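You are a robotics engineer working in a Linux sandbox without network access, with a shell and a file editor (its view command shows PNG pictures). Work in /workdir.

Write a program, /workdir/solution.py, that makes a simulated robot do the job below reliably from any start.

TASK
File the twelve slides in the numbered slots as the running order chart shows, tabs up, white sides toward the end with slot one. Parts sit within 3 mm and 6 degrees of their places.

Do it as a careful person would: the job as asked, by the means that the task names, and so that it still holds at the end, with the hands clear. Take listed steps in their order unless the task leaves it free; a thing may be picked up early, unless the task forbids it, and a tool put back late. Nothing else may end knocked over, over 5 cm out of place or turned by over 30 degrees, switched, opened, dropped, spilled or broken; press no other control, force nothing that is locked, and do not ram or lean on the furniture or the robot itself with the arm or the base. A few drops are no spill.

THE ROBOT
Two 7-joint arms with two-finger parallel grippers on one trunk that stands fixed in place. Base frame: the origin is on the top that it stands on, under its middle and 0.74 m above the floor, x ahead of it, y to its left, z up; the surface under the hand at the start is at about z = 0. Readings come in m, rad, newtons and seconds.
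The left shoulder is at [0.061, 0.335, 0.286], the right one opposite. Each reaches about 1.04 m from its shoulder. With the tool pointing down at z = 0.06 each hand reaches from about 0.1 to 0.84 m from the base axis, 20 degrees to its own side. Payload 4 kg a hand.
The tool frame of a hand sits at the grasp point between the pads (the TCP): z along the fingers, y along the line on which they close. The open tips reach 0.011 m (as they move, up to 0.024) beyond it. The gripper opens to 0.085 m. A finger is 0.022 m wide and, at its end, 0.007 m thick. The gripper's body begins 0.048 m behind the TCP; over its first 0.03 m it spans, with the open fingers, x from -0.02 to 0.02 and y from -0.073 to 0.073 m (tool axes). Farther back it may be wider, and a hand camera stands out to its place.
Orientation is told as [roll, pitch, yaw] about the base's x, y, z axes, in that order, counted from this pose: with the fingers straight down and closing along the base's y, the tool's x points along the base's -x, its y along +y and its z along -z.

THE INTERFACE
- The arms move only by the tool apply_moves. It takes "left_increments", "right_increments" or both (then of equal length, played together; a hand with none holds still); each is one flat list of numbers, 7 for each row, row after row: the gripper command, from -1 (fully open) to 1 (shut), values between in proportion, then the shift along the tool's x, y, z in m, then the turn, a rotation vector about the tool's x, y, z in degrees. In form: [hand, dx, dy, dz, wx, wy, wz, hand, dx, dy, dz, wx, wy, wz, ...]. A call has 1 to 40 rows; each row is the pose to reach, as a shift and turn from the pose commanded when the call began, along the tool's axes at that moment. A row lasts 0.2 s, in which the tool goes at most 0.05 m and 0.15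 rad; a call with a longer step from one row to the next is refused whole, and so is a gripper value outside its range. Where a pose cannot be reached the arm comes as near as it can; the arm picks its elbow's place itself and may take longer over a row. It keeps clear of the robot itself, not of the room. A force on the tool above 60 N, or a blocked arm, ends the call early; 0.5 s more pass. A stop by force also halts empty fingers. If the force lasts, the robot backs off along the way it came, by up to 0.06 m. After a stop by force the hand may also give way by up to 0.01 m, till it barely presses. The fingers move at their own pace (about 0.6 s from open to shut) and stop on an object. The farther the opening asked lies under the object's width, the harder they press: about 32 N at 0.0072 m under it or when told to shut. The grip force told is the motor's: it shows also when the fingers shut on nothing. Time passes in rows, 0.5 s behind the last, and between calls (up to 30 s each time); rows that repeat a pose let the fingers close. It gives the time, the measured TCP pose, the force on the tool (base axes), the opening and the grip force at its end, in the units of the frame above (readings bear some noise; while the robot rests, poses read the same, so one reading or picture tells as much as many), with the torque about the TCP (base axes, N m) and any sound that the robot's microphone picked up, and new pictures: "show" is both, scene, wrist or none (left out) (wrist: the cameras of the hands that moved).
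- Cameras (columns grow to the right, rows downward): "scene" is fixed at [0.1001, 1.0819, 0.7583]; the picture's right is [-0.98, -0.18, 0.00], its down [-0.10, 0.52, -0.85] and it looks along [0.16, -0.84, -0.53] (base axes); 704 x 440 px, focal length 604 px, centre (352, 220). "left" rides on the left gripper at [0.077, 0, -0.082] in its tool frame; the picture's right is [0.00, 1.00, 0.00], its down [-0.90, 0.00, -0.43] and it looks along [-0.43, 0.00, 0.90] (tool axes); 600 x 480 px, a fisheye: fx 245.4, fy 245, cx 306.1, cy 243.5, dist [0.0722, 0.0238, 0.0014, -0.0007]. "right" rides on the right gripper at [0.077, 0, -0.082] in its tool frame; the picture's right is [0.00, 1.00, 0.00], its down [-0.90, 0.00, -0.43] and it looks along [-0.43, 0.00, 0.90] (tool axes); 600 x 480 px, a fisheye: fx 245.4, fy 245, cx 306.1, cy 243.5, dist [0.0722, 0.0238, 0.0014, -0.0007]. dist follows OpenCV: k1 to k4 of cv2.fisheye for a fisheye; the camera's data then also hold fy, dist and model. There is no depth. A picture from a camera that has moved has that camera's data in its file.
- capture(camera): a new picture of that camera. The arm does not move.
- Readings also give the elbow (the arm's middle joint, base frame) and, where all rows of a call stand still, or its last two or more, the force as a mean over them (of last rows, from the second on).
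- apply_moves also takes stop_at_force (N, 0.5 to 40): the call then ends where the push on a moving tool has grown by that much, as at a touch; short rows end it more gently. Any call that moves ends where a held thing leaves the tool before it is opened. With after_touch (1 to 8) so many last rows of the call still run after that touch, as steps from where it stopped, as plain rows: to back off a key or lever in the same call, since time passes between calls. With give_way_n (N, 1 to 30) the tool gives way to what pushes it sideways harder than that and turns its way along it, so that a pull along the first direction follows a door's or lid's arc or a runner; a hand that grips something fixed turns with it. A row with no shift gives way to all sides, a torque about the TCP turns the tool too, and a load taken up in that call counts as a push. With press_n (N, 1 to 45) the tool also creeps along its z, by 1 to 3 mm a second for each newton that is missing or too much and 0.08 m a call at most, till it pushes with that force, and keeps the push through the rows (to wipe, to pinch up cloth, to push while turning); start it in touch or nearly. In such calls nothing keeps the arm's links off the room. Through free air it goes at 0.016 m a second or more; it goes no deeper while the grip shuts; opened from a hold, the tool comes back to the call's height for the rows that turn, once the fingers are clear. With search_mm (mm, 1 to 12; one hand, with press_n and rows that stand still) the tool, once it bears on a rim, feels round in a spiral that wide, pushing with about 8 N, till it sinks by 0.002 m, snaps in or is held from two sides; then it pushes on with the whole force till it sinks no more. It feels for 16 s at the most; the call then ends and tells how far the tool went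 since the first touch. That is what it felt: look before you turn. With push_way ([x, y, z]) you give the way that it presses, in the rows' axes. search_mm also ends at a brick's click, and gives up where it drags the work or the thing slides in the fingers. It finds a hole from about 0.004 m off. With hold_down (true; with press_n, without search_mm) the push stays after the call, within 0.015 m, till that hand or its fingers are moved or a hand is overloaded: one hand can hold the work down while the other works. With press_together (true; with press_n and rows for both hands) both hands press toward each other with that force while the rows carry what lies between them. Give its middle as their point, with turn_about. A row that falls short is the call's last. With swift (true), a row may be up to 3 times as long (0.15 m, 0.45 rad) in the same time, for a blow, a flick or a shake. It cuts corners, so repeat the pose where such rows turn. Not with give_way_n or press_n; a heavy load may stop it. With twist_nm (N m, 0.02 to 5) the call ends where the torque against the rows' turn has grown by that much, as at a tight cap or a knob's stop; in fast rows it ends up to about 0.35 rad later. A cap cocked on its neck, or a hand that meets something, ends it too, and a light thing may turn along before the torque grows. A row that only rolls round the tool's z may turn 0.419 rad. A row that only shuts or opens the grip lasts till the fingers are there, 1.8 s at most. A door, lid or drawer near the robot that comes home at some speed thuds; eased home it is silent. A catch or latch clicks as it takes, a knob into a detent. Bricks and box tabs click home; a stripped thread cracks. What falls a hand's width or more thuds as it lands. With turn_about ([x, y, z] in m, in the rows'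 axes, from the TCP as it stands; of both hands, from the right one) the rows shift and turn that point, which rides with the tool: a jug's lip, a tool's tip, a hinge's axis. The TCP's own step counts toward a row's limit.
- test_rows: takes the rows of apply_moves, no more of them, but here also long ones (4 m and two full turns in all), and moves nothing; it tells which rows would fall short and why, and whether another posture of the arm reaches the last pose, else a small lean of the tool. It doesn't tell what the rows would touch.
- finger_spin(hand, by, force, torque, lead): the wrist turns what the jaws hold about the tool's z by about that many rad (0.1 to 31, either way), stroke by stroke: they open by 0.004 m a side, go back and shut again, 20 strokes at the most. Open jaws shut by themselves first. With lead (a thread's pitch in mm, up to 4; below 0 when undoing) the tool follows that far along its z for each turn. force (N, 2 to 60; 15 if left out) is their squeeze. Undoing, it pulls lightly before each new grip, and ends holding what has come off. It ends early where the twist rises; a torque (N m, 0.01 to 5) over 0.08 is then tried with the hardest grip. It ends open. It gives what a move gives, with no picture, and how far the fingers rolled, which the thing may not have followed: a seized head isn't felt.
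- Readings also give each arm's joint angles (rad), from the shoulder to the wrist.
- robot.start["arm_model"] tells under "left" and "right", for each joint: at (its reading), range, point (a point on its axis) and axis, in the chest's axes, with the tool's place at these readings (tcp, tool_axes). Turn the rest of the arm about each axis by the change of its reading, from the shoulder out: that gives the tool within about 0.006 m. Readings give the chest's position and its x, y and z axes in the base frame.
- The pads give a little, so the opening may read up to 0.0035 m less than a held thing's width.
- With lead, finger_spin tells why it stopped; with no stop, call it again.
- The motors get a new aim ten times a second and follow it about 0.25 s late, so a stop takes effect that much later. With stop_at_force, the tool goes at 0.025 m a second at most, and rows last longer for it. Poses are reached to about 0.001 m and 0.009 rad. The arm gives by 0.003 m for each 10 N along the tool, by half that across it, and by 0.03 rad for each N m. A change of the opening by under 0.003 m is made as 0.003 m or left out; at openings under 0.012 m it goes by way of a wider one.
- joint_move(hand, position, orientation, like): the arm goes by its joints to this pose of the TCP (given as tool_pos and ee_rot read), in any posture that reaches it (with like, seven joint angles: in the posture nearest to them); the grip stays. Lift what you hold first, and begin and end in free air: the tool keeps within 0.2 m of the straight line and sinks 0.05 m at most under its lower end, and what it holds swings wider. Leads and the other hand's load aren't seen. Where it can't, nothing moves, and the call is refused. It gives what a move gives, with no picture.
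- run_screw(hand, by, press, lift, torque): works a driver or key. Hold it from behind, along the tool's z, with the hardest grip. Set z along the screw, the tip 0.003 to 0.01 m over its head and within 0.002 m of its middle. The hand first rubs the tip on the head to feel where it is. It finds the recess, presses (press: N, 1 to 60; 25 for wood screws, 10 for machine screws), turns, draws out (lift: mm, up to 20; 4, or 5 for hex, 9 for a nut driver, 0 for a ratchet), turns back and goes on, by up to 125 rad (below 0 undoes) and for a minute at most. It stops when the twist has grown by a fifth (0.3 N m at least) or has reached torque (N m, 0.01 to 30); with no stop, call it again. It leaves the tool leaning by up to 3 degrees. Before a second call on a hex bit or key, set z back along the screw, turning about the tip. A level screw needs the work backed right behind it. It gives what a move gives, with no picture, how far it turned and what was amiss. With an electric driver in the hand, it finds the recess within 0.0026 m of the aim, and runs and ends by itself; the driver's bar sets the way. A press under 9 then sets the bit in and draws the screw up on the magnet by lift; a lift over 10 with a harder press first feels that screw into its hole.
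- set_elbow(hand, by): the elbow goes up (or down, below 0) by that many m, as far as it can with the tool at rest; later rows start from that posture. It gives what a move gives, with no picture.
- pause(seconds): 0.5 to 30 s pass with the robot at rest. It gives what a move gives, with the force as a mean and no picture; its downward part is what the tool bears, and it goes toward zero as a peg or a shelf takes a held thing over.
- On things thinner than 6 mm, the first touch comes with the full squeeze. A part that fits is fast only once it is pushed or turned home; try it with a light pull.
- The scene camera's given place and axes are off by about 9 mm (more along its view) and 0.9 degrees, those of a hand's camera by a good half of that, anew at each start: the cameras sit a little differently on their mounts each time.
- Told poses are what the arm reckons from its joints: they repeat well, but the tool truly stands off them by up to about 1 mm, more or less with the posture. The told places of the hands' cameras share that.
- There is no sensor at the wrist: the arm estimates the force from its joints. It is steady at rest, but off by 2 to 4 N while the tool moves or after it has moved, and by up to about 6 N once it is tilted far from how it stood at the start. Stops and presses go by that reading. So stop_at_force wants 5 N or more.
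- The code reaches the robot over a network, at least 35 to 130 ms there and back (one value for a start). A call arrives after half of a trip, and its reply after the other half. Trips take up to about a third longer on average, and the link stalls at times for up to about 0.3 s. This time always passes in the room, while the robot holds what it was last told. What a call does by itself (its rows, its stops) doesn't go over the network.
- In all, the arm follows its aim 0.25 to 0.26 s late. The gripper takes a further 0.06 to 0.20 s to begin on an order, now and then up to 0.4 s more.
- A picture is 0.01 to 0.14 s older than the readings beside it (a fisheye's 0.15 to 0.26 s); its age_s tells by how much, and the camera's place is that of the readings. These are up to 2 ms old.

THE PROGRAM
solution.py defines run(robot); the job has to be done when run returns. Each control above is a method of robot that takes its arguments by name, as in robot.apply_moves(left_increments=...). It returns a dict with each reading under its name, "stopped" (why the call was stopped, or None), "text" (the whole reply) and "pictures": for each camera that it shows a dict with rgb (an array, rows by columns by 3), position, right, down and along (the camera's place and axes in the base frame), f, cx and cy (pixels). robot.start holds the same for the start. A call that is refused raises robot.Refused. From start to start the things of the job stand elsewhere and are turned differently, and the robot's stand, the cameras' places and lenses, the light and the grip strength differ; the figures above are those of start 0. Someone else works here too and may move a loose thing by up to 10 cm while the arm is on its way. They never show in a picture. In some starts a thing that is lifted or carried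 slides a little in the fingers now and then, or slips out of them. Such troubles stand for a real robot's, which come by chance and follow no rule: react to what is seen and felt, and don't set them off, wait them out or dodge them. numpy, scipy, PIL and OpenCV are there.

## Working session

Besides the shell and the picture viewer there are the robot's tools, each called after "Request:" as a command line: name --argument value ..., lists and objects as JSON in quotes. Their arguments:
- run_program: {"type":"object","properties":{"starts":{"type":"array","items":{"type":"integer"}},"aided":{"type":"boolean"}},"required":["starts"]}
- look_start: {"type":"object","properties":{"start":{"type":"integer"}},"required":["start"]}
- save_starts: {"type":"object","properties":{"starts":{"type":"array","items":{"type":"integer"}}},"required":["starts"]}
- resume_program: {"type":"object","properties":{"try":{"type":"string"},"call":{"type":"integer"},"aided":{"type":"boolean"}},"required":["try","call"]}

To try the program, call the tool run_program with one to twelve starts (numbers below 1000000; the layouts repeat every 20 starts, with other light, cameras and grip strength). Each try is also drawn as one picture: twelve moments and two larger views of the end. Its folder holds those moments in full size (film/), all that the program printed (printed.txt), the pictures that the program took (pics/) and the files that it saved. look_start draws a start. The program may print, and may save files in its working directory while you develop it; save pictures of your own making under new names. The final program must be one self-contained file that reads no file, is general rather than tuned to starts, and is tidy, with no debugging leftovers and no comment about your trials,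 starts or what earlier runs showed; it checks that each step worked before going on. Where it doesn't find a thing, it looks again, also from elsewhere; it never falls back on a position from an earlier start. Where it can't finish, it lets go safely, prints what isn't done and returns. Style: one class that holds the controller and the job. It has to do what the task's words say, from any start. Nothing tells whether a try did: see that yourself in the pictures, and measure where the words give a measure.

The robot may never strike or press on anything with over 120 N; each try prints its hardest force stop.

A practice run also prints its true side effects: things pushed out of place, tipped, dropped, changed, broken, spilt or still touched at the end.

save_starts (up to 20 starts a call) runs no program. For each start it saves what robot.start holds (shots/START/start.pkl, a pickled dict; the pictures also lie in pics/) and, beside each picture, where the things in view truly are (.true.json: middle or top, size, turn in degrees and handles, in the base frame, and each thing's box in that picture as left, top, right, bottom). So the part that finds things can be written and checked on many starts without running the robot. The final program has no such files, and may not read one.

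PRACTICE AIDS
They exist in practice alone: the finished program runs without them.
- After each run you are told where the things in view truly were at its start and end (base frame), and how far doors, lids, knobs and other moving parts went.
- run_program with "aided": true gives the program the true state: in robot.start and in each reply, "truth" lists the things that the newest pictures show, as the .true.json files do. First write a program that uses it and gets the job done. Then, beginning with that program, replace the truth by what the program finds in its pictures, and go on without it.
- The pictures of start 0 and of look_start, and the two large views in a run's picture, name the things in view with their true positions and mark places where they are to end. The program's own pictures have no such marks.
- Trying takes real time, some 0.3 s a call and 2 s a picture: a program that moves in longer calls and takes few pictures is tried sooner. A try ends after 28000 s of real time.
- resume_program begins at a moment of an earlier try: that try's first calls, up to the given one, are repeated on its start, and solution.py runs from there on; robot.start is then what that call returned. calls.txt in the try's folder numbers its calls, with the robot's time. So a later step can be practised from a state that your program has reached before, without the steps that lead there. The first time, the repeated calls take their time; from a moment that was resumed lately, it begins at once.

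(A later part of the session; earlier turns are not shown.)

```bash
cd /workdir; ls; ls dev runs; cat dev/mk.sh; cat dev/p1_geo.py
```

```text
dev
pics
runs
shots
solution.py
start0
tab.py
dev:
ba.pkl
ba.py
base.py
core.py
devsol.py
e1.py
e2.py
e3.py
e4.py
geo.py
lay.py
mk.sh
mont.py
p1_geo.py
p2_ctl.py
t1.py
t2.py
t3.py
t4.py
t5.py
tail.py

runs:
002_start1
003_start1
004_start10
005_start16
006_start0
#!/bin/bash
cd /workdir/dev; cat p1_geo.py p2_ctl.py > core.py
if [ "$1" = final ]; then cp core.py ../solution.py; else cat core.py tail.py $1 > ../solution.py; fi
cat core.py tail.py > devsol.py; python3 -m py_compile ../solution.py; rm -rf ../__pycache__
"""File twelve slides in the numbered slots in the order that the chart shows.

The hand cameras find the racks, the file and the chart by fitting edge models, and
calibrate their own mounts on the racks. Each slide is taken by its side edges, near one
border of the pads, so that the fingers stay clear of the slide filed before it.

Frames: a slide's white side faces its -x and its tab is at +z. The file's x runs from slot
one to the last slot, a rack's from its low step to its high step, and the chart's away
from the reader. All three have their origin on the table.
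"""
from itertools import product
from types import SimpleNamespace as Record

import cv2
import numpy as np
from scipy.optimize import linear_sum_assignment
from scipy.spatial.transform import Rotation

X, Y, Z = np.eye(3)
inv = np.linalg.inv
norm = np.linalg.norm
rad = np.radians


# ---------------------------------------------------------------- geometry

def shift(x=0.0, y=0.0, z=0.0):
    pose = np.eye(4)
    pose[:3, 3] = x, y, z
    return pose


def turn(axis, angle):
    return nudge(np.r_[0.0, 0.0, 0.0, axis * angle])


def nudge(step):
    """The pose given by a shift and a rotation vector."""
    pose = shift(*step[:3])
    pose[:3, :3] = cv2.Rodrigues(np.array(step[3:], float))[0]
    return pose


def step_between(start, end):
    """The shift and rotation vector from start to end, in the axes of start."""
    change = inv(start) @ end
    return np.r_[change[:3, 3], Rotation.from_matrix(change[:3, :3]).as_rotvec()]


def apply(pose, points):
    return np.asarray(points) @ pose[:3, :3].T + pose[:3, 3]


def wrap(angle):
    return (angle + np.pi) % (2 * np.pi) - np.pi


def heading(pose):
    return np.arctan2(pose[1, 0], pose[0, 0])


def on_table(pose):
    return shift(pose[0, 3], pose[1, 3]) @ turn(Z, heading(pose))


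def grid(xs, ys, zs):
    return np.array(list(product(*map(np.atleast_1d, (xs, ys, zs)))), float)


def box(low, high):
    """A box as its pose and half sizes."""
    low, high = np.array(low), np.array(high)
    return shift(*(low + high) / 2), abs(high - low) / 2


def carried(pose, boxes):
    return [(pose @ centre, half) for centre, half in boxes]


def hidden(eye, points, boxes):
    """Which of the points lie behind one of the boxes."""
    result = np.zeros(len(points), bool)
    for pose, half in boxes:
        start = (eye - pose[:3, 3]) @ pose[:3, :3]
        ray = (points - eye) @ pose[:3, :3] + 1e-12
        a, b = (-half - start) / ray, (half - start) / ray
        enter, leave = np.minimum(a, b).max(1), np.maximum(a, b).min(1)
        result |= (enter < leave) & (enter < 0.997) & (enter > 0)
    return result


def clearance(points, radii, boxes):
    """The least distance between the given spheres and the boxes."""
    gaps = [norm(np.maximum(abs((points - pose[:3, 3]) @ pose[:3, :3]) - half, 0), axis=-1) - radii
            for pose, half in boxes]
    return np.min(gaps)


def minimise(residuals, slack, scale):
    """Robust Gauss-Newton fit of parameters that are expected within slack of zero."""
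    x = np.zeros(len(slack))
    for _ in range(4):
        r = residuals(x * slack)
        jacobian = np.array([residuals((x + 1e-3 * d) * slack) - r for d in np.eye(len(x))]).T / 1e-3
        weighted = jacobian.T / (1 + (r / scale) ** 2) / PIXEL_NOISE ** 2
        x -= np.linalg.solve(weighted @ jacobian + np.eye(len(x)), weighted @ r + x)
    return x * slack


# ---------------------------------------------------------------- the hand

HANDS = ("left", "right")
POINT_DOWN = turn(Y, np.pi)
FULL_OPENING = 0.085
PAD_WIDTH = 0.022
TIP = 0.021                     # how far the fingertips reach past the TCP around a slide
APPROACH_OPENING = 0.063
RELEASE_OPENING = 0.060
HOLD_OPENING = 0.040
TOUCH_FORCE = 6.0
TRAVEL_HEIGHT = 0.17
WRIST_RANGE = (0.255, 0.722)    # the distances from the shoulder that the wrist can keep
MAX_SWIVEL = rad(160)           # the tool's turn from the middle of the last joint's range
PIXEL_NOISE = 0.6

# Spheres (x, y, z, radius) in the tool frame: knuckles, palm, cameras and wrist.
HAND_SPHERES = np.array([
    [0, 0.042, -0.035, 0.018], [0, -0.042, -0.035, 0.018],
    [0, 0.050, -0.070, 0.022], [0, -0.050, -0.070, 0.022],
    [0, 0, -0.090, 0.042], [0, 0, -0.150, 0.045], [0.083, 0, -0.092, 0.022],
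    [0.060, 0.025, -0.160, 0.030], [0.060, -0.025, -0.160, 0.030],
    [0, 0, -0.220, 0.048], [0, 0, -0.310, 0.060]])
FINGER_SPHERES = np.array([[0, 0.036, 0.008, 0.014], [0, -0.036, 0.008, 0.014]])
SLIDE_SPHERES = np.c_[grid(0, [-0.02, 0, 0.02], [-0.02, 0.02]), np.full(6, 0.007)]

# The camera mast between the two arms, in the base frame.
MAST = [box([-0.09, -0.042, 0], [0.045, 0.042, 0.07]), box([-0.10, -0.028, 0.06], [0.07, 0.028, 0.115]),
        (shift(0.035, 0, 0.095) @ turn(Y, rad(-38)) @ shift(z=0.3), np.array([0.02, 0.02, 0.3]))]


def gripper_boxes(opening):
    """What the gripper hides from its camera, in the tool frame."""
    boxes = [box([-0.04, -0.05, -0.115], [0.04, 0.05, -0.045])]
    for side in (-1, 1):
        inner = side * opening / 2
        boxes.append(box([-0.013, inner - side * 0.0015, -0.03], [0.013, inner + side * 0.012, 0.024]))
        boxes.append(box([-0.022, inner - side * 0.008, -0.07], [0.022, inner + side * 0.040, -0.02]))
    return boxes


# ---------------------------------------------------------------- the things

# What an edge looks like: the colour weights by which its inside exceeds its outside.
BRIGHTER = np.array([0.3, 0.4, 0.3])
WHITER = np.array([0.0, 0.3, 0.7])
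BLUER = np.array([-1.0, 0.0, 1.0])
DIFFERENT = np.zeros(3)
WHITE, SLATE = 0, 1             # the cues of the coarse search


def edge(a, b, inward, look, count, group, slopes=(-9, 9)):
    """Points on an edge, one to a row.

    The edge counts only where the line of sight leans to its inward side by a slope in
    the given range: the wall under an edge changes its looks. A fit has to match every group.
    """
    a, b = np.array(a, float), np.array(b, float)
    points = a + np.linspace(0.06, 0.94, count)[:, None] * (b - a)
    rest = np.r_[(b - a) / norm(b - a), inward, look, slopes, group]
    return np.c_[points, np.tile(rest, (count, 1))]


def edge_table(rows):
    table = np.vstack(rows)
    return Record(point=table[:, :3], along=table[:, 3:6], inward=table[:, 6:9], look=table[:, 9:12],
                  slopes=table[:, 12:14], group=table[:, 14])


def marks(points, cue, weight):
    """Places where the coarse search expects a cue, or with a negative weight its absence."""
    return [(*point, cue, weight / len(points)) for point in points]


def ring(x0, x1, y0, y1, heights):
    return np.vstack([grid([x0, x1], np.linspace(y0, y1, 6)[1:-1], heights),
                      grid(np.linspace(x0, x1, 6)[1:-1], [y0, y1], heights)])


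SLIDE_HALF = 0.025
SLIDE_FACE = 0.0015
SLIDE_BOX = box([-0.003, -0.0265, -0.025], [0.003, 0.0265, 0.0265])
RIM = 0.038
PITCH = 0.009
CHART_LEAN = rad(35)


def file_model():
    end, side, inner_end, ledge = 0.0797, 0.0301, 0.0721, 0.0348
    label_end, label_in, label_out = 0.07785, -0.0306, -0.0507
    rows = [edge([-label_end, label_out, ledge], [label_end, label_out, ledge], Y, BRIGHTER, 40, 0),
            edge([-label_end, label_in, ledge], [label_end, label_in, ledge], -Y, BRIGHTER, 30, 0, (-0.08, 9)),
            edge([-end, -side, RIM], [end, -side, RIM], Y, -BRIGHTER, 30, 0, (0.2, 9)),
            edge([-end, side, RIM], [end, side, RIM], -Y, BLUER, 40, 1, (0, 9)),
            edge([-end, side, RIM], [end, side, RIM], -Y, WHITER, 40, 1, (-9, -0.12))]
    for s in (-1, 1):
        rows += [edge([s * label_end, label_out, ledge], [s * label_end, label_in - 0.002, ledge],
                      -s * X, BRIGHTER, 10, 2),
                 edge([s * end, -side, RIM], [s * end, side, RIM], -s * X, BLUER, 18, 2, (0, 9)),
                 edge([s * end, -side, RIM], [s * end, side, RIM], -s * X, WHITER, 12, 2, (-9, -0.12)),
                 edge([s * inner_end, -0.019, RIM], [s * inner_end, 0.019, RIM], s * X, WHITER, 12, 2, (-9, -0.12))]
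    along = np.linspace(-0.07, 0.07, 8)
    return Record(
        name="file", edges=edge_table(rows), size=0.1, top=RIM, depth=0.032,
        marks=marks(grid(along, [-0.045, -0.036], RIM), WHITE, 1.0)
        + marks(grid(along, [-0.012, 0, 0.012, 0.027], RIM), SLATE, 1.0)
        + marks(grid(along, [-0.012, 0.012], RIM), WHITE, -0.5)
        + marks(ring(-0.092, 0.092, -0.064, 0.042, [0, RIM]), WHITE, -1.0)
        + marks(ring(-0.092, 0.092, -0.064, 0.042, [0, RIM]), SLATE, -1.0),
        solids=[box([-0.0795, -0.03, 0], [0.0795, 0.03, RIM - 0.0003])],
        bulk=[box([-0.08, -0.052, 0], [0.08, 0.03, 0.056])],
        slots=[shift((k - 7.5) * PITCH, 0, 0.031) for k in range(16)])


def rack_model():
    end, side, low, high = 0.12, 0.04995, 0.016, 0.04
    rows = [edge([0, -end, high], [0, end, high], X, WHITER, 30, 3, (-9, -0.2))]
    for slopes in ((0, 9), (-9, -0.2)):
        rows += [edge([-side, -end, low], [-side, end, low], X, WHITER, 40, 0, slopes),
                 edge([side, -end, high], [side, end, high], -X, WHITER, 40, 0, slopes)]
        for s in (-1, 1):
            rows += [edge([-side, s * end, low], [-0.005, s * end, low], -s * Y, WHITER, 12, 1, slopes),
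                     edge([0, s * end, high], [side, s * end, high], -s * Y, WHITER, 12, 2, slopes)]
    along = np.linspace(-0.11, 0.11, 9)
    return Record(
        name="rack", edges=edge_table(rows), size=0.13, top=high, depth=0.01,
        marks=marks(grid([-0.043, -0.018], along, low), WHITE, 1.0)
        + marks(grid([0.008, 0.02, 0.043], along, high), WHITE, 1.0)
        + marks(ring(-0.062, 0.062, -0.132, 0.132, [0, high]), WHITE, -2.0),
        solids=[box([0.0005, -0.1195, 0], [0.0495, 0.1195, high - 0.0005]),
                box([-0.0495, -0.1195, 0], [0.0005, 0.1195, low - 0.0005])],
        bulk=[box([-0.05, -0.12, 0], [0, 0.12, 0.056]), box([0, -0.12, 0], [0.05, 0.12, 0.08])],
        slots=[shift(x, y, z) for x, z in ((-0.032, 0.031), (0.032, 0.055)) for y in (-0.082, 0, 0.082)])


# The chart's board, with z up its slope, and the middles of its pictures in reading order.
BOARD = turn(Y, CHART_LEAN)
CELLS = [np.array([0, 0.1373 - 0.1027 * column, 0.224 - 0.083 * row]) for row in range(3) for column in range(4)]


def chart_model():
    def line(a, b, inward, look, count, group):
        return edge(apply(BOARD, a), apply(BOARD, b), apply(BOARD, inward), look, count, group)

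    rows = [line([0, -0.21, 0.003], [0, 0.21, 0.003], Z, WHITER, 30, 0)]
    rows += [line([0, s * 0.21, 0], [0, s * 0.21, 0.3], -s * Y, WHITER, 20, 0) for s in (-1, 1)]
    for cell in CELLS:
        rows += [line(cell + [0, s * 0.0315, -0.02], cell + [0, s * 0.0315, 0.02], -s * Y, -BRIGHTER, 4, 1)
                 for s in (-1, 1)]
        rows += [line(cell + [0, -0.03, z], cell + [0, 0.03, z], inward, -BRIGHTER, 4, 2)
                 for z, inward in ((-0.021, Z), (0.0425, -Z))]
    across = np.linspace(-0.19, 0.19, 9)
    paper = np.vstack([grid(0, across, 0.03), grid(0, [-0.197, -0.085, 0.018, 0.12, 0.2], [0.03, 0.113, 0.196])])
    pictures = np.vstack([grid(0, [cell[1] - 0.018, cell[1] + 0.018], cell[2] - 0.008) for cell in CELLS[4:]])
    outside = np.vstack([grid(0, [-0.225, 0.225], [0.03, 0.05, 0.113]), grid(0, across, -0.015)])
    return Record(
        name="chart", edges=edge_table(rows), size=0.22, slots=[],
        marks=marks(apply(BOARD, paper), WHITE, 2.0) + marks(apply(BOARD, pictures), WHITE, -1.0)
        + marks(apply(BOARD, outside), WHITE, -1.0),
        solids=carried(BOARD, [box([0.002, -0.21, 0], [0.006, 0.21, 0.32])]),
        bulk=carried(BOARD, [box([0, -0.21, 0], [0.12, 0.21, 0.325])]))


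def slide_model(white):
    """The edges of a slide as seen from above on its white or its dark side."""
    x = -SLIDE_FACE if white else SLIDE_FACE
    ink = -BRIGHTER if white else DIFFERENT
    tab_side, tab_foot, window_side, window_end = 0.0208, 0.0159, 0.0184, 0.0123
    rows = [edge([-x, -0.019, SLIDE_HALF], [-x, 0.019, SLIDE_HALF], x * X / SLIDE_FACE, DIFFERENT, 14, 0),
            edge([x, -0.019, tab_foot], [x, 0.019, tab_foot], Z, ink, 14, 0),
            edge([x, -0.021, -SLIDE_HALF], [x, 0.021, -SLIDE_HALF], Z, DIFFERENT, 14, 1)]
    for s in (-1, 1):
        rows += [edge([x, s * SLIDE_HALF, -0.022], [x, s * SLIDE_HALF, 0.021], -s * Y, DIFFERENT, 16, 2),
                 edge([x, s * tab_side, tab_foot], [x, s * tab_side, SLIDE_HALF], -s * Y, ink, 5, 2),
                 edge([x, s * window_side, -0.011], [x, s * window_side, 0.011], -s * Y, ink, 10, 2),
                 edge([x, -0.017, s * window_end], [x, 0.017, s * window_end], -s * Z, ink, 12, (1 - s) // 2)]
    return Record(name="slide", edges=edge_table(rows), solids=[], slots=[])


FILE, RACK, CHART = file_model(), rack_model(), chart_model()
SLIDE = {white: slide_model(white) for white in (True, False)}


def grasp_on_slide(white_side, lean):
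    """The tool's pose in a slide's frame; a positive lean takes the wrist to the white side.

    The pads overhang the white face only a little, and their tips end above the file's rim.
    """
    depth = min(0.0125, 0.0152 + PAD_WIDTH * np.sin(lean))
    corner = shift(-0.0047 + depth * max(np.tan(lean), 0), 0, SLIDE_HALF - depth)
    return corner @ turn(Y, -lean) @ shift(PAD_WIDTH / 2, 0, TIP) @ turn(Z, 0 if white_side else np.pi) @ POINT_DOWN


# ---------------------------------------------------------------- pictures

def project(view, points, camera=None):
    """The pixels at which a fisheye view shows the points."""
    camera = view.camera if camera is None else camera
    local = (points - camera[:3, 3]) @ camera[:3, :3]
    radius = np.hypot(local[..., 0], local[..., 1]) + 1e-12
    angle = np.minimum(np.arctan2(radius, local[..., 2]), 1.5)
    bent = angle * np.polyval(np.r_[view.distortion[::-1], 1], angle ** 2)
    return local[..., :2] * (bent / radius)[..., None] * view.focal + view.centre


def sample(image, pixels):
    """The image at the pixels, which may come in an array of any shape."""
    flat = pixels.reshape(-1, 2).astype(np.float32)
    block = np.resize(flat, (len(flat) // 1000 + 1, 1000, 2))
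    values = cv2.remap(image, block, None, cv2.INTER_CUBIC, borderMode=cv2.BORDER_REPLICATE)
    return values.reshape(block.size // 2, -1)[:len(flat)].reshape(*pixels.shape[:-1], -1)


def in_sight(view, points, boxes):
    pixels = project(view, points)
    height, width = view.image.shape[:2]
    inside = (pixels > 5).all(1) & (pixels < [width - 6, height - 6]).all(1)
    inside &= norm(pixels - view.centre, axis=1) < 285
    return inside & ~hidden(view.camera[:3, 3], points, view.boxes + boxes)


def edge_profiles(view, model, pose, boxes, reach):
    """For each edge point in sight, how much the picture looks like that edge along its normal."""
    edges = model.edges
    sight = apply(inv(pose), view.camera[:3, 3]) - edges.point
    slope = np.clip((sight * edges.inward).sum(1) / np.maximum(sight[:, 2], 1e-3), -8, 8)
    keep = (slope > edges.slopes[:, 0]) & (slope < edges.slopes[:, 1])
    keep &= in_sight(view, apply(pose, edges.point), boxes)
    if keep.sum() < 8:
        return None
    points, look = edges.point[keep], edges.look[keep]
    pixels = project(view, apply(pose, points))
    tangents = project(view, apply(pose, points + 1e-3 * edges.along[keep])) - pixels
    tangents /= norm(tangents, axis=1, keepdims=True)
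    normals = tangents[:, ::-1] * [1, -1]
    inward = project(view, apply(pose, points + 1e-3 * edges.inward[keep])) - pixels
    normals *= np.sign((inward * normals).sum(1, keepdims=True))
    offsets = np.arange(-reach - 0.5, reach + 0.6, 0.5)
    line = pixels[:, None] + offsets[:, None] * normals[:, None]
    colours = np.mean([sample(view.image, line + t * tangents[:, None]) for t in (-1, 0, 1)], axis=0)
    change = colours[:, 2:] - colours[:, :-2]
    response = np.where(look.any(1)[:, None], (change * look[:, None]).sum(2), norm(change, axis=2) / 1.6)
    floor = 2.0 + 0.012 * colours[:, 1:-1].mean(2)
    return Record(points=points, pixels=pixels, normals=normals, group=edges.group[keep],
                  offsets=offsets[1:-1], response=response, strength=np.maximum(response, 0) / floor)


def edge_matches(profiles):
    """The nearest strong peak of each profile, to a fraction of a pixel."""
    r, offsets = profiles.response, profiles.offsets
    peak = (r[:, 1:-1] >= r[:, :-2]) & (r[:, 1:-1] >= r[:, 2:]) & (profiles.strength[:, 1:-1] > 1)
    merit = peak * np.sqrt(profiles.strength[:, 1:-1]) * np.exp(-(offsets[1:-1] / offsets[-1]) ** 2)
    found = merit.max(1) > 0
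    rows, best = np.flatnonzero(found), merit.argmax(1)[found] + 1
    a, b, c = r[rows, best - 1], r[rows, best], r[rows, best + 1]
    offset = offsets[best] + 0.25 * (a - c) / np.minimum(a - 2 * b + c, -1e-6)
    normals = profiles.normals[found]
    return Record(found=found, offset=offset, points=profiles.points[found], normals=normals,
                  pixels=profiles.pixels[found] + offset[:, None] * normals)


def misfit(view, matches, pose, camera=None):
    return ((project(view, apply(pose, matches.points), camera) - matches.pixels) * matches.normals).sum(1)


def search_pose(view, model, pose, boxes, spans):
    """The pose within the spans (of shift and turn) at which the most edges show."""
    probe = edge_profiles(view, model, pose, boxes, 1)
    if probe is None:
        return pose
    axes = np.flatnonzero(spans)
    sway = np.array([misfit(view, probe, pose @ nudge(np.eye(6)[k] * spans[k] * 0.01)) * 100 for k in axes])
    counts = np.clip(np.percentile(abs(sway), 85, axis=1) / 1.1, 1, 14 if len(axes) < 4 else 6).astype(int)
    trials = np.array(list(product(*[np.linspace(-1, 1, 2 * n + 1) for n in counts])))
    reach = int(min(abs(sway).sum(0).max(), 45)) + 2
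    profiles = edge_profiles(view, model, pose, boxes, reach)
    grain = max(0.5, 0.8 * (np.percentile(abs(sway), 85, axis=1) / counts).max())
    merit = cv2.GaussianBlur(np.tanh(profiles.strength / 3), (0, 1), 2 * grain)
    index = np.clip(np.rint(2 * (trials @ sway + reach)).astype(int), 0, merit.shape[1] - 1)
    scores = merit[np.arange(len(merit)), index].mean(1) * (1 - 0.04 * (trials ** 2).sum(1))
    step = np.zeros(6)
    step[axes] = trials[scores.argmax()] * np.array(spans)[axes]
    return pose @ nudge(step)


def fit_pose(view, model, pose, boxes, spans, slack):
    """Fit a model to a view. The support is the matched share of its worst group of edges.

    boxes(pose) lists what may hide the edges.
    """
    anchor = pose = search_pose(view, model, pose, boxes(pose), spans)
    for reach in (4, 2.5, 2, 2):
        profiles = edge_profiles(view, model, pose, boxes(pose), reach)
        matches = profiles and edge_matches(profiles)
        if profiles is None or len(matches.points) < 8:
            return Record(pose=pose, support=0.0, share=0.0, matches=None)
        step = minimise(lambda s: misfit(view, matches, anchor @ nudge(s)), np.array(slack), reach / 4)
        pose = anchor @ nudge(step)
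    good = matches.found.copy()
    good[good] = abs(misfit(view, matches, pose)) < 0.8
    shares = [good[profiles.group == g].sum() / max((profiles.group == g).sum(), 10) for g in range(3)]
    return Record(pose=pose, support=min(shares), share=good.mean(), matches=matches)


def table_colour(view):
    points = grid(np.linspace(0.1, 0.55, 30), np.linspace(-0.6, 0.6, 70), 0)
    points = points[in_sight(view, points, [])]
    if len(points) < 50:
        return np.median(view.image.reshape(-1, 3), axis=0)
    return np.median(sample(view.image, project(view, points)), axis=0)


def cue_image(view):
    """How white, and how slate grey, each pixel is next to the wooden table."""
    tone = np.log((np.maximum(view.image, 0) + 8) / (table_colour(view) + 8))
    cool = np.clip((tone[..., 2] - tone[..., 0] - 0.15) / 0.25, 0, 1)
    light = np.clip((tone.min(2) + 0.35) / 0.3, 0, 1)
    return np.dstack([cool * light, cool * (1 - light)]).astype(np.float32)


def coarse_poses(views, model, area, boxes, count):
    """The likeliest poses of a thing on the table within area (x0, x1, y0, y1), best first."""
    cell, border = 0.004, int((model.size + 0.06) / 0.004)
    xs = area[0] + cell * np.arange(-border, (area[1] - area[0]) / cell + border)
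    ys = area[2] + cell * np.arange(-border, (area[3] - area[2]) / cell + border)
    plan = np.stack(np.meshgrid(xs, ys, indexing="ij"), -1).reshape(-1, 2)
    cues = [cue_image(view) for view in views]
    maps = {}
    for height in {round(mark[2], 3) for mark in model.marks}:
        points = np.c_[plan, np.full(len(plan), height)]
        total, weight = 0, 1e-3
        for view, cue in zip(views, cues):
            sight = view.camera[:3, 3] - points
            trust = in_sight(view, points, boxes) * (sight[:, 2] / norm(sight, axis=1)) ** 4
            total, weight = total + trust[:, None] * sample(cue, project(view, points)), weight + trust
        maps[height] = (total / weight[:, None]).reshape(len(xs), len(ys), 2).transpose(2, 0, 1).astype(np.float32)
    yaws = rad(np.arange(-180, 180, 4))
    rows, columns = len(xs) - 2 * border, len(ys) - 2 * border
    scores = np.zeros((len(yaws), rows, columns), np.float32)
    for score, yaw in zip(scores, yaws):
        cos, sin = np.cos(yaw), np.sin(yaw)
        for x, y, z, cue, weight in model.marks:
            i, j = border + round((cos * x - sin * y) / cell), border + round((sin * x + cos * y) / cell)
            score += weight * maps[round(z, 3)][cue, i:i + rows, j:j + columns]
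    poses = []
    for _ in range(count):
        k, i, j = np.unravel_index(scores.argmax(), scores.shape)
        poses.append(shift(xs[i + border], ys[j + border]) @ turn(Z, yaws[k]))
        scores[abs(wrap(yaws - yaws[k])) < rad(40), max(i - 12, 0):i + 13, max(j - 12, 0):j + 13] = -9
    return poses
```

```bash
cd /workdir; cat dev/p2_ctl.py; cat dev/tail.py; cat dev/lay.py dev/mont.py
```

```text
LOOSE = dict(spans=(0.014, 0.014, 0.009, 0, 0, 0.06), slack=(0.01, 0.01, 0.006, 0.015, 0.015, 0.05))
CLOSE = dict(spans=(0.007, 0.007, 0, 0, 0, 0.05), slack=(0.01, 0.01, 0.0008, 0.004, 0.004, 0.05))


class SlideFiler:
    """The controller of both arms, and the job."""

    def __init__(self, robot):
        self.robot = robot
        self.reading = robot.start
        self.opening = {hand: FULL_OPENING for hand in HANDS}
        self.mount = {hand: np.eye(4) for hand in HANDS}    # the error of each camera's told place
        self.calibrated = set()
        self.arms = {hand: self.arm_geometry(hand) for hand in HANDS}
        self.body = MAST + [box(arm.shoulder * [1, 1, 0] - [0.05, 0.05, 0], arm.shoulder + [0.05, 0.05, 0.07])
                            for arm in self.arms.values()]
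        self.parked = set()
        self.things, self.racks, self.slides = [], [], []
        self.file = self.chart = self.held = None

    def arm_geometry(self, hand):
        model = self.robot.start["arm_model"][hand]
        chest = np.array(self.robot.start["chest position"])
        points = np.array(model["point"]) + chest
        picture = self.robot.start["pictures"][hand]
        return Record(shoulder=np.r_[points[0, :2], points[1, 2]], side=np.sign(points[0, 1]),
                      hand_length=norm(points[5] - chest - model["tcp"]),
                      first_sense=np.sign(model["axis"][0][2]), last_sense=np.sign(model["axis"][6][2]),
                      posture=np.array(model["at"]), camera=inv(self.tool(hand)) @ self.told_camera(picture))

    # ------------------------------------------------------------ moving

    def tool(self, hand):
        pose = shift(*self.reading[hand + "_tool_pos"])
        pose[:3, :3] = Rotation.from_euler("xyz", self.reading[hand + "_ee_rot"]).as_matrix()
        return pose @ POINT_DOWN

    def rows(self, hand, poses):
        start, grip = self.tool(hand), 1 - 2 * self.opening[hand] / FULL_OPENING
        steps = [step_between(start, pose) for pose in poses]
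        return {hand + "_increments": [float(v) for s in steps for v in (grip, *s[:3], *np.degrees(s[3:]))]}

    def play(self, hand, poses, **options):
        """Go through the poses, one to a row; false if the move was stopped."""
        self.parked.discard(hand)
        while poses:
            poses = self.line(self.tool(hand), poses[0], 0.048) + poses[1:]
            self.reading = self.robot.apply_moves(**self.rows(hand, poses[:40]), **options)
            if self.reading["stopped"]:
                return False
            poses = poses[40:]
        return True

    @staticmethod
    def line(start, end, pace):
        step = step_between(start, end)
        count = int(max(norm(step[:3]) / pace, norm(step[3:]) / 0.145)) + 1
        return [start @ nudge(step * k / count) for k in range(1, count + 1)]

    def at(self, hand, pose, distance=0.005, angle=0.03):
        step = step_between(self.tool(hand), pose)
        return norm(step[:3]) < distance and norm(step[3:]) < angle

    def slide_to(self, hand, pose, pace=0.02):
        return self.play(hand, self.line(self.tool(hand), pose, pace) + [pose])

    def feel_to(self, hand, pose, pace=0.004):
        """Move slowly in a line; false if the hand touched something on the way."""
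        return self.play(hand, self.line(self.tool(hand), pose, pace), stop_at_force=TOUCH_FORCE)

    def set_fingers(self, hand, opening):
        self.opening[hand] = opening
        self.play(hand, [self.tool(hand)] * 3)

    def polar(self, hand, pose):
        """A tool pose as the wrist's radius and bearing, the height, the swivel and two leans."""
        arm = self.arms[hand]
        wrist = apply(pose, -arm.hand_length * Z) - arm.shoulder
        bearing = np.arctan2(wrist[1], wrist[0])
        level = pose @ POINT_DOWN
        pitch, roll = -np.arcsin(level[2, 0]), np.arctan2(level[2, 1], level[2, 2])
        return np.array([norm(wrist[:2]), bearing, pose[2, 3], wrap(heading(level) - bearing - np.pi), pitch, roll])

    def from_polar(self, hand, values):
        radius, bearing, height, swivel, pitch, roll = values
        arm = self.arms[hand]
        pose = turn(Z, swivel + bearing + np.pi) @ turn(Y, pitch) @ turn(X, roll) @ POINT_DOWN
        pose[:3, 3] = arm.shoulder + radius * np.array([np.cos(bearing), np.sin(bearing), 0])
        pose[:3, 3] += arm.hand_length * pose[:3, 2]
        pose[2, 3] = height
        return pose

    def stretch(self, hand, pose):
        arm = self.arms[hand]
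        return norm(apply(pose, -arm.hand_length * Z) - arm.shoulder)

    def room(self, hand, poses, spheres):
        """How far the spheres, given in the tool frame, keep from everything known."""
        shoulder = self.arms[hand].shoulder
        boxes = self.body + [box(shoulder - [0.05, 0.05, 0], shoulder + [0.04, 0.05, 0.4]),
                             box([-2, -2, -1], [2, 2, 0])]
        for thing in self.things:
            boxes = boxes + carried(thing.pose, thing.model.bulk)
        return clearance(np.array([apply(pose, spheres[:, :3]) for pose in poses]), spheres[:, 3], boxes)

    def attainable(self, hand, pose, margin=0.008):
        """Whether the arm can take the pose, with all but the fingers clear of everything."""
        _, bearing, _, swivel, _, _ = self.polar(hand, pose)
        return (WRIST_RANGE[0] < self.stretch(hand, pose) < WRIST_RANGE[1] and abs(swivel) < MAX_SWIVEL
                and abs(bearing) < rad(125) and self.room(hand, [pose], HAND_SPHERES) > margin)

    def route(self, hand, start, end, load=None):
        """Poses that lead up from start, round the arm's base and down to end, or None.

        load is the pose in the tool frame of a slide that the hand carries.
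        """
        spheres = [HAND_SPHERES, FINGER_SPHERES]
        if load is not None:
            spheres.append(np.c_[apply(load, SLIDE_SPHERES[:, :3]), SLIDE_SPHERES[:, 3]])
        spheres = np.vstack(spheres)
        for lift, (inward, upward) in product((0, -0.025, 0.05), ((0, 0), (0.06, 0.02), (0, 0.08), (-0.06, 0.04),
                                                                  (0.12, 0.1), (0, 0.2), (0.2, 0.2))):
            tops = [shift(z=max(TRAVEL_HEIGHT + lift - pose[2, 3], 0)) @ pose for pose in (start, end)]
            a, b = (self.polar(hand, pose) for pose in tops)
            if self.at(hand, start):
                wound = self.arms[hand].last_sense * self.reading[hand + "_joint angles"][6]
                a[3] = wound + wrap(a[3] - wound)
            bulge = np.array([-inward, 0, upward, 0, 0, 0])
            coarse = [self.from_polar(hand, a + (b - a) * u + bulge * np.sin(np.pi * u))
                      for u in np.linspace(0, 1, 17)]
            stretches = [self.stretch(hand, pose) for pose in coarse[1:]]
            if min(stretches) < WRIST_RANGE[0] or max(stretches) > WRIST_RANGE[1] + 0.005:
                continue
            if self.room(hand, coarse[1:], spheres) < min(0.015, self.room(hand, tops, spheres) - 0.003):
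                continue
            steps = np.array([step_between(p, q) for p, q in zip(coarse, coarse[1:])])
            count = int(16 * max(norm(steps[:, :3], axis=1).max() / 0.042, norm(steps[:, 3:], axis=1).max() / 0.135)) + 1
            swing = [self.from_polar(hand, a + (b - a) * u + bulge * np.sin(np.pi * u))
                     for u in np.linspace(0, 1, count + 1)[1:]]
            return self.line(start, tops[0], 0.03) + swing + self.line(tops[1], end, 0.02)
        return None

    def rehearse(self, hand, poses):
        """Whether the arm, from its present posture, would follow all the poses."""
        picks = np.unique(np.linspace(0, len(poses) - 1, 40).round().astype(int))
        try:
            reply = self.robot.test_rows(**self.rows(hand, [poses[k] for k in picks]))
        except self.robot.Refused:
            return False
        return "short" not in reply["text"]

    def travel(self, hand, pose):
        """Take the hand through free air to the pose; true if it got there."""
        load = self.held.pose if self.held and self.held.hand == hand else None
        path = self.route(hand, self.tool(hand), pose, load)
        return path is not None and self.play(hand, path + [pose]) and self.at(hand, pose)

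    def park(self, hand):
        """Take a hand out to its own side, and untwist its arm there if need be."""
        if hand in self.parked:
            return
        arm = self.arms[hand]
        bearing = arm.side * rad(65)
        pose = self.from_polar(hand, [0.40, bearing, 0.26, 0, 0, 0])
        arrived = self.travel(hand, pose)
        joints = self.reading[hand + "_joint angles"]
        if not arrived or joints[1] < 0 or max(abs(joints[2]), abs(joints[4])) > 1.5:
            if self.tool(hand)[2, 3] < 0.25:
                self.slide_to(hand, shift(z=0.26 - self.tool(hand)[2, 3]) @ self.tool(hand))
            like = [arm.first_sense * bearing, 0.3, -0.2, 1.7, 0.05, 1.2, 0.0]
            angles = Rotation.from_matrix((pose @ POINT_DOWN)[:3, :3]).as_euler("xyz")
            try:
                self.reading = self.robot.joint_move(hand=hand, position=pose[:3, 3].tolist(),
                                                     orientation=angles.tolist(), like=like)
            except self.robot.Refused:
                print(f"The {hand} arm could not be parked.")
        self.parked.add(hand)

    def call_up(self, hand):
        """Leave the table to one hand."""
        self.park(HANDS[1 - HANDS.index(hand)])

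    # ------------------------------------------------------------ seeing

    @staticmethod
    def told_camera(picture):
        pose = shift(*picture["position"])
        pose[:3, :3] = Rotation.from_matrix(np.array([picture[k] for k in ("right", "down", "along")]).T).as_matrix()
        return pose

    def look(self, hand, picture=None):
        picture = picture or self.robot.capture(camera=hand)["pictures"][hand]
        tool, told = self.tool(hand), self.told_camera(picture)
        return Record(hand=hand, tool=tool, told=told, camera=told @ self.mount[hand],
                      image=cv2.GaussianBlur(np.asarray(picture["rgb"], np.float32), (0, 0), 0.6),
                      focal=np.array([picture["f"], picture["fy"]]), distortion=np.array(picture["dist"]),
                      centre=np.array([picture["cx"], picture["cy"]]),
                      boxes=carried(tool, gripper_boxes(self.reading[hand + "_finger_gap"])))

    def blockers(self, view, moved=None, pose=None, without=None):
        """The boxes that can hide something in a view, with the thing `moved` put at pose."""
        boxes = list(self.body)
        for thing in self.things + ([moved] if moved and not any(moved is t for t in self.things) else []):
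            place = pose if thing is moved else thing.pose
            boxes += carried(place, thing.model.solids)
            for slot, slide in thing.content.items():
                if slide is not without:
                    boxes += carried(place @ thing.model.slots[slot], [SLIDE_BOX])
        if self.held and self.held.hand == view.hand and self.held.slide is not without:
            boxes += carried(view.tool @ self.held.pose, [SLIDE_BOX])
        return boxes

    def fit(self, view, thing, pose=None, rough=False):
        """Fit a thing to a view near the given pose, or near where it was last seen."""
        ranges = LOOSE if rough or view.hand not in self.calibrated else CLOSE
        return fit_pose(view, thing.model, thing.pose if pose is None else pose,
                        lambda p: self.blockers(view, thing, p), **ranges)

    def find(self, views, thing, area, accept=lambda pose: True):
        """Search the views for a thing; true if it was found, which sets its pose."""
        others = [t for t in self.things if t is not thing]
        boxes = self.body + [b for t in others for b in carried(t.pose, t.model.solids)]
        best = None
        for pose in filter(accept, coarse_poses(views, thing.model, area, boxes, 5)):
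            if any(norm(pose[:2, 3] - t.pose[:2, 3]) < 0.07 for t in others):
                continue
            for view in sorted(views, key=lambda v: norm(v.camera[:2, 3] - pose[:2, 3]))[:2]:
                fit = self.fit(view, thing, pose, rough=True)
                if fit.support > 0.4 and (best is None or fit.support + fit.share > best.support + best.share):
                    best = fit
        if best is None or best.share < 0.6:
            return False
        thing.pose = on_table(best.pose)
        return True

    def viewpoints(self, hand, target, offset, yaw):
        """Tool poses that show the target, best first, with the camera near target + offset."""
        arm = self.arms[hand]
        outward = (target - arm.shoulder) * [1, 1, 0]
        outward /= norm(outward)
        options = product((0, 0.04, 0.08, 0.14), (0, 0.04, -0.04, 0.09, -0.09, -0.18), (0, 25, -25, 50, -50, 90, -90),
                          (10, 25, -5), (0, 15, -15, 30, -30))
        for up, out, spin, pitch, roll in sorted(options, key=lambda o: 12 * o[0] + 14 * abs(o[1]) + abs(o[2]) / 50
                                                 + abs(o[3] - 10) / 40 + abs(o[4]) / 40):
            pose = turn(Z, yaw + rad(spin)) @ turn(Y, rad(pitch)) @ turn(X, rad(roll)) @ POINT_DOWN
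            pose[:3, 3] = target + offset + up * Z + out * outward - apply(pose, arm.camera[:3, 3])
            across, down, ahead = apply(inv(pose @ arm.camera), target)
            if (abs(across) < 0.45 * ahead and -0.5 * ahead < down < 0.02 * ahead and pose[2, 3] > 0.115
                    and abs(self.polar(hand, pose)[3]) < rad(140) and self.stretch(hand, pose) > 0.29
                    and self.attainable(hand, pose, 0.025)
                    and self.room(hand, [pose], FINGER_SPHERES + [0, 0, 0.04 * bool(self.held), 0]) > 0.02):
                yield pose

    def view_of(self, hand, target, offset, yaw):
        """Go and take a picture of the target; None if the hand has no way to see it."""
        for _, pose in zip(range(5), self.viewpoints(hand, np.array(target), np.array(offset), yaw)):
            path = self.route(hand, self.tool(hand), pose, self.held and self.held.pose)
            if path and self.rehearse(hand, path):
                self.play(hand, path + [pose])
                return self.look(hand)
        return None

    def nearest_hands(self, point):
        """The hands, the one first for which the point lies better."""
        return sorted(HANDS, key=lambda hand: abs(norm((point - self.arms[hand].shoulder)[:2]) - 0.36))

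    def outward_yaw(self, hand, point):
        """The tool's yaw that has the last joint in the middle of its range over the point."""
        away = point - self.arms[hand].shoulder
        return np.arctan2(away[1], away[0]) + np.pi

    def relocate(self, thing, hand):
        """Find a thing again that is no longer where it was, looking from more than one side."""
        x, y = thing.pose[:2, 3]
        facing = heading(thing.pose)
        print(f"The {thing.model.name} is not where it was; looking for it.")
        for height, spin, radius in ((0.28, 0, 0.15), (0.36, 1.2, 0.2), (0.36, -1.2, 0.3)):
            target = np.array([x, y, 0.03])
            view = self.view_of(hand, target, height * Z, self.outward_yaw(hand, target) + spin)
            if view and self.find([view], thing, (x - radius, x + radius, y - radius, y + radius),
                                  lambda pose: thing is self.file or abs(wrap(heading(pose) - facing)) < np.pi / 2):
                return True
        return False

    # ------------------------------------------------------------ the survey

    def find_everything(self):
        """Find the chart, the racks and the file from high above the table."""
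        views = [self.look(hand, self.robot.start["pictures"][hand]) for hand in HANDS]
        table = (0.0, 0.62, -0.6, 0.6)
        self.find_chart(views)
        for ahead, aside, spin in ((0.33, 0.22, 180), (0.36, 0.15, 90), (0.25, 0.38, 140)):
            for hand in HANDS:
                side = self.arms[hand].side
                pose = shift(ahead, side * aside, 0.33) @ turn(Z, side * rad(spin)) @ turn(Y, rad(5)) @ POINT_DOWN
                if spin < 180:
                    self.call_up(hand)
                self.slide_to(hand, shift(z=max(0.3 - self.tool(hand)[2, 3], 0)) @ self.tool(hand))
                self.travel(hand, pose)
                views.append(self.look(hand))
            self.find_chart(views)
            while len(self.racks) < 2:
                rack = Record(model=RACK, pose=None, content={slot: Record() for slot in range(6)})
                if not self.find(views[2:], rack, table):
                    break
                self.racks.append(rack)
                self.things.append(rack)
            file = Record(model=FILE, pose=None, content={})
            if self.file is None and self.find(views[2:], file, table):
                self.file = file
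                self.things.append(file)
            if len(self.things) == 4:
                return
        raise RuntimeError("the chart, the two racks and the file were not all found")

    def find_chart(self, views):
        chart = Record(model=CHART, pose=None, content={})
        if self.chart is None and self.find(views, chart, (0.25, 0.75, -0.45, 0.45)):
            self.chart = chart
            self.things.append(chart)

    def study_rack(self, hand, rack):
        """Look at a rack from all round; the views calibrate the camera and show the slides."""
        side = self.arms[hand].side
        for _ in range(3):
            sightings = []
            for spin, offset in ((180, [0.10, 0, 0.19]), (180 + 80 * side, [0, 0.03 * side, 0.28]),
                                 (180 + 100 * side, [-0.10, 0.02 * side, 0.18]),
                                 (180 - 85 * side, [-0.10, -0.03 * side, 0.18]), (180 - 100 * side, [0.03, -0.03 * side, 0.15])):
                view = self.view_of(hand, apply(rack.pose, 0.03 * Z), rack.pose[:3, :3] @ offset,
                                    heading(rack.pose) + rad(spin))
                fit = view and self.fit(view, rack, rough=True)
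                if fit and fit.share > 0.6:
                    sightings.append((view, fit))
            if len(sightings) >= 3 and self.calibrate(hand, rack, sightings):
                return [view for view, _ in sightings]
            if not self.relocate(rack, hand):
                break
        raise RuntimeError(f"the {hand} camera could not be calibrated")

    def calibrate(self, hand, thing, sightings):
        """Solve for the camera's mount and the thing's place; true if all the views agree."""
        def unpack(values):
            pose = thing.pose @ shift(*values[6:8]) @ turn(Z, values[8])
            cameras = [shift(*sway) @ view.told @ nudge(values[:6])
                       for sway, (view, _) in zip(values[9:].reshape(-1, 3), sightings)]
            return pose, cameras

        def residuals(values):
            pose, cameras = unpack(values)
            return np.concatenate([misfit(view, fit.matches, pose, camera)
                                   for camera, (view, fit) in zip(cameras, sightings)])

        slack = np.r_[[0.005] * 3, [0.012] * 3, 0.02, 0.02, 0.1, [0.0004] * 3 * len(sightings)]
        values = minimise(residuals, slack, 1.0)
        if np.median(abs(residuals(values))) > 0.35 or abs(values[9:]).max() > 0.002:
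            return False
        thing.pose = unpack(values)[0]
        self.mount[hand] = nudge(values[:6])
        self.calibrated.add(hand)
        for camera, (view, _) in zip(unpack(values)[1], sightings):
            view.camera = camera
        return True

    def survey(self):
        self.find_everything()
        self.racks.sort(key=lambda rack: -rack.pose[1, 3])
        for hand, rack in zip(HANDS, self.racks):
            self.call_up(hand)
            rack.views = self.study_rack(hand, rack)
            self.chart_views = getattr(self, 'chart_views', []) + [self.view_of(hand, apply(self.chart.pose @ BOARD, 0.15 * Z), self.chart.pose[:3, :3] @ [-0.16, 0, 0.27],
                         heading(self.chart.pose) + self.arms[hand].side * rad(90))]
            self.view_of(hand, apply(self.file.pose, 0.03 * Z), 0.2 * Z, self.outward_yaw(hand, self.file.pose[:3, 3]))

    def run(self):
        self.survey()


def run(robot):
    SlideFiler(robot).run()


# ---- development recorder
import pickle as _pk, time as _tm, traceback as _tb
class _Rec:
    def __init__(s, r):
        s.r = r; s.Refused = r.Refused; s.start = r.start; s.log = [('start', None, s.strip(r.start))]
    def strip(s, o):
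        o = dict(o)
        if o.get('pictures'):
            o['pictures'] = {c: {**p, 'rgb': cv2.imencode('.png', np.asarray(p['rgb']))[1]} for c, p in o['pictures'].items()}
        return o
    def __getattr__(s, n):
        def f(**k):
            try: o = getattr(s.r, n)(**k)
            except s.Refused as e:
                print('   REFUSED', n, str(e)[:200]); s.log.append((n, k, None)); raise
            s.log.append((n, k, s.strip(o)))
            if n == 'test_rows' and 'short' in o['text']: print('   test:', o['text'][:230])
            if n == 'joint_move': print('   joint_move', k['hand'])
            if o.get('stopped'): print('   [%d] stop:' % (len(s.log) - 1), o['stopped'][:110])
            if n == 'apply_moves' and any(w in o['text'] for w in ('sound', 'thud', 'click', 'heard')): print('   SOUND', [l for l in o['text'].split('\n') if any(w in l for w in ('sound', 'thud', 'click', 'heard'))])
            return o
        return f
_fit_pose = fit_pose
def fit_pose(view, model, pose, *a, **k):
    f = _fit_pose(view, model, pose, *a, **k)
    d = step_between(pose, f.pose)
    if _VERB: print('   fit #%s %s sup %.2f sh %.2f n %d d %s %s' % (getattr(view, 'no', '?'), model.name, f.support, f.share, len(f.matches.points) if f.matches else 0, np.round(d[:3] * 1000, 1), np.round(np.degrees(d[3:]), 1)))
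    if hasattr(view, 'fits'): view.fits.append((model, f))
    return f
_VERB = True
class _Dev(SlideFiler):
    views = []
    def look(s, hand, picture=None):
        v = super().look(hand, picture); v.no = len(s.robot.log) - 1; v.fits = []; s.views.append(v)
        if not getattr(s.robot, 'replay', False) and len(s.views) > 40: s.views.pop(0)
        return v
    def calibrate(s, hand, thing, sightings):
        ok = super().calibrate(hand, thing, sightings); d = step_between(np.eye(4), s.mount[hand])
        print('  CAL', hand, ok, len(sightings), np.round(d[:3] * 1000, 1), np.round(np.degrees(d[3:]), 2), np.round(thing.pose[:2, 3], 4), round(np.degrees(heading(thing.pose)) - 90, 1)); return ok
def run(robot):
    r = _Rec(robot); t = _tm.process_time()
    try:
        j = _Dev(r); j.run()
    except Exception: print(_tb.format_exc())
    finally:
        print('  cpu', round(_tm.process_time() - t, 1), 'calls', len(r.log)); _pk.dump(r.log, open('log.pkl', 'wb'))
        if not r.start.get('truth'): print(' ' * 2500)
import json,numpy as np
ORDER='lightning rainbow sunset moon lighthouse mountain oak sailboat dunes barn bridge sunflower'.split()
def layout(s):
    T={}
    for c in ['scene','left','right']:
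        for t in json.load(open(f'/workdir/shots/{s%20}/pics/000_{c}.true.json'))['things']: T[t['name']]=t
    return T
import sys,cv2,numpy as np
def mont(ims,cols,out,scale=1):
    ims=[cv2.resize(i,None,fx=scale,fy=scale,interpolation=cv2.INTER_CUBIC if scale>1 else cv2.INTER_AREA) for i in ims]
    H=max(i.shape[0] for i in ims);W=max(i.shape[1] for i in ims)
    ims=[cv2.copyMakeBorder(i,0,H-i.shape[0],0,W-i.shape[1],cv2.BORDER_CONSTANT) for i in ims]
    while len(ims)%cols: ims.append(ims[0]*0)
    cv2.imwrite(out,np.vstack([np.hstack(ims[i:i+cols]) for i in range(0,len(ims),cols)]))
```

```bash
cd /workdir/dev; sed -i "s/        if not r.start.get('truth'): print(' ' \* 2500)/        print(' ' * 2500)/" tail.py; ./mk.sh; tail -5 ../solution.py
```

```text
        j = _Dev(r); j.run()
    except Exception: print(_tb.format_exc())
    finally:
        print('  cpu', round(_tm.process_time() - t, 1), 'calls', len(r.log)); _pk.dump(r.log, open('log.pkl', 'wb'))
        print(' ' * 2500)
```

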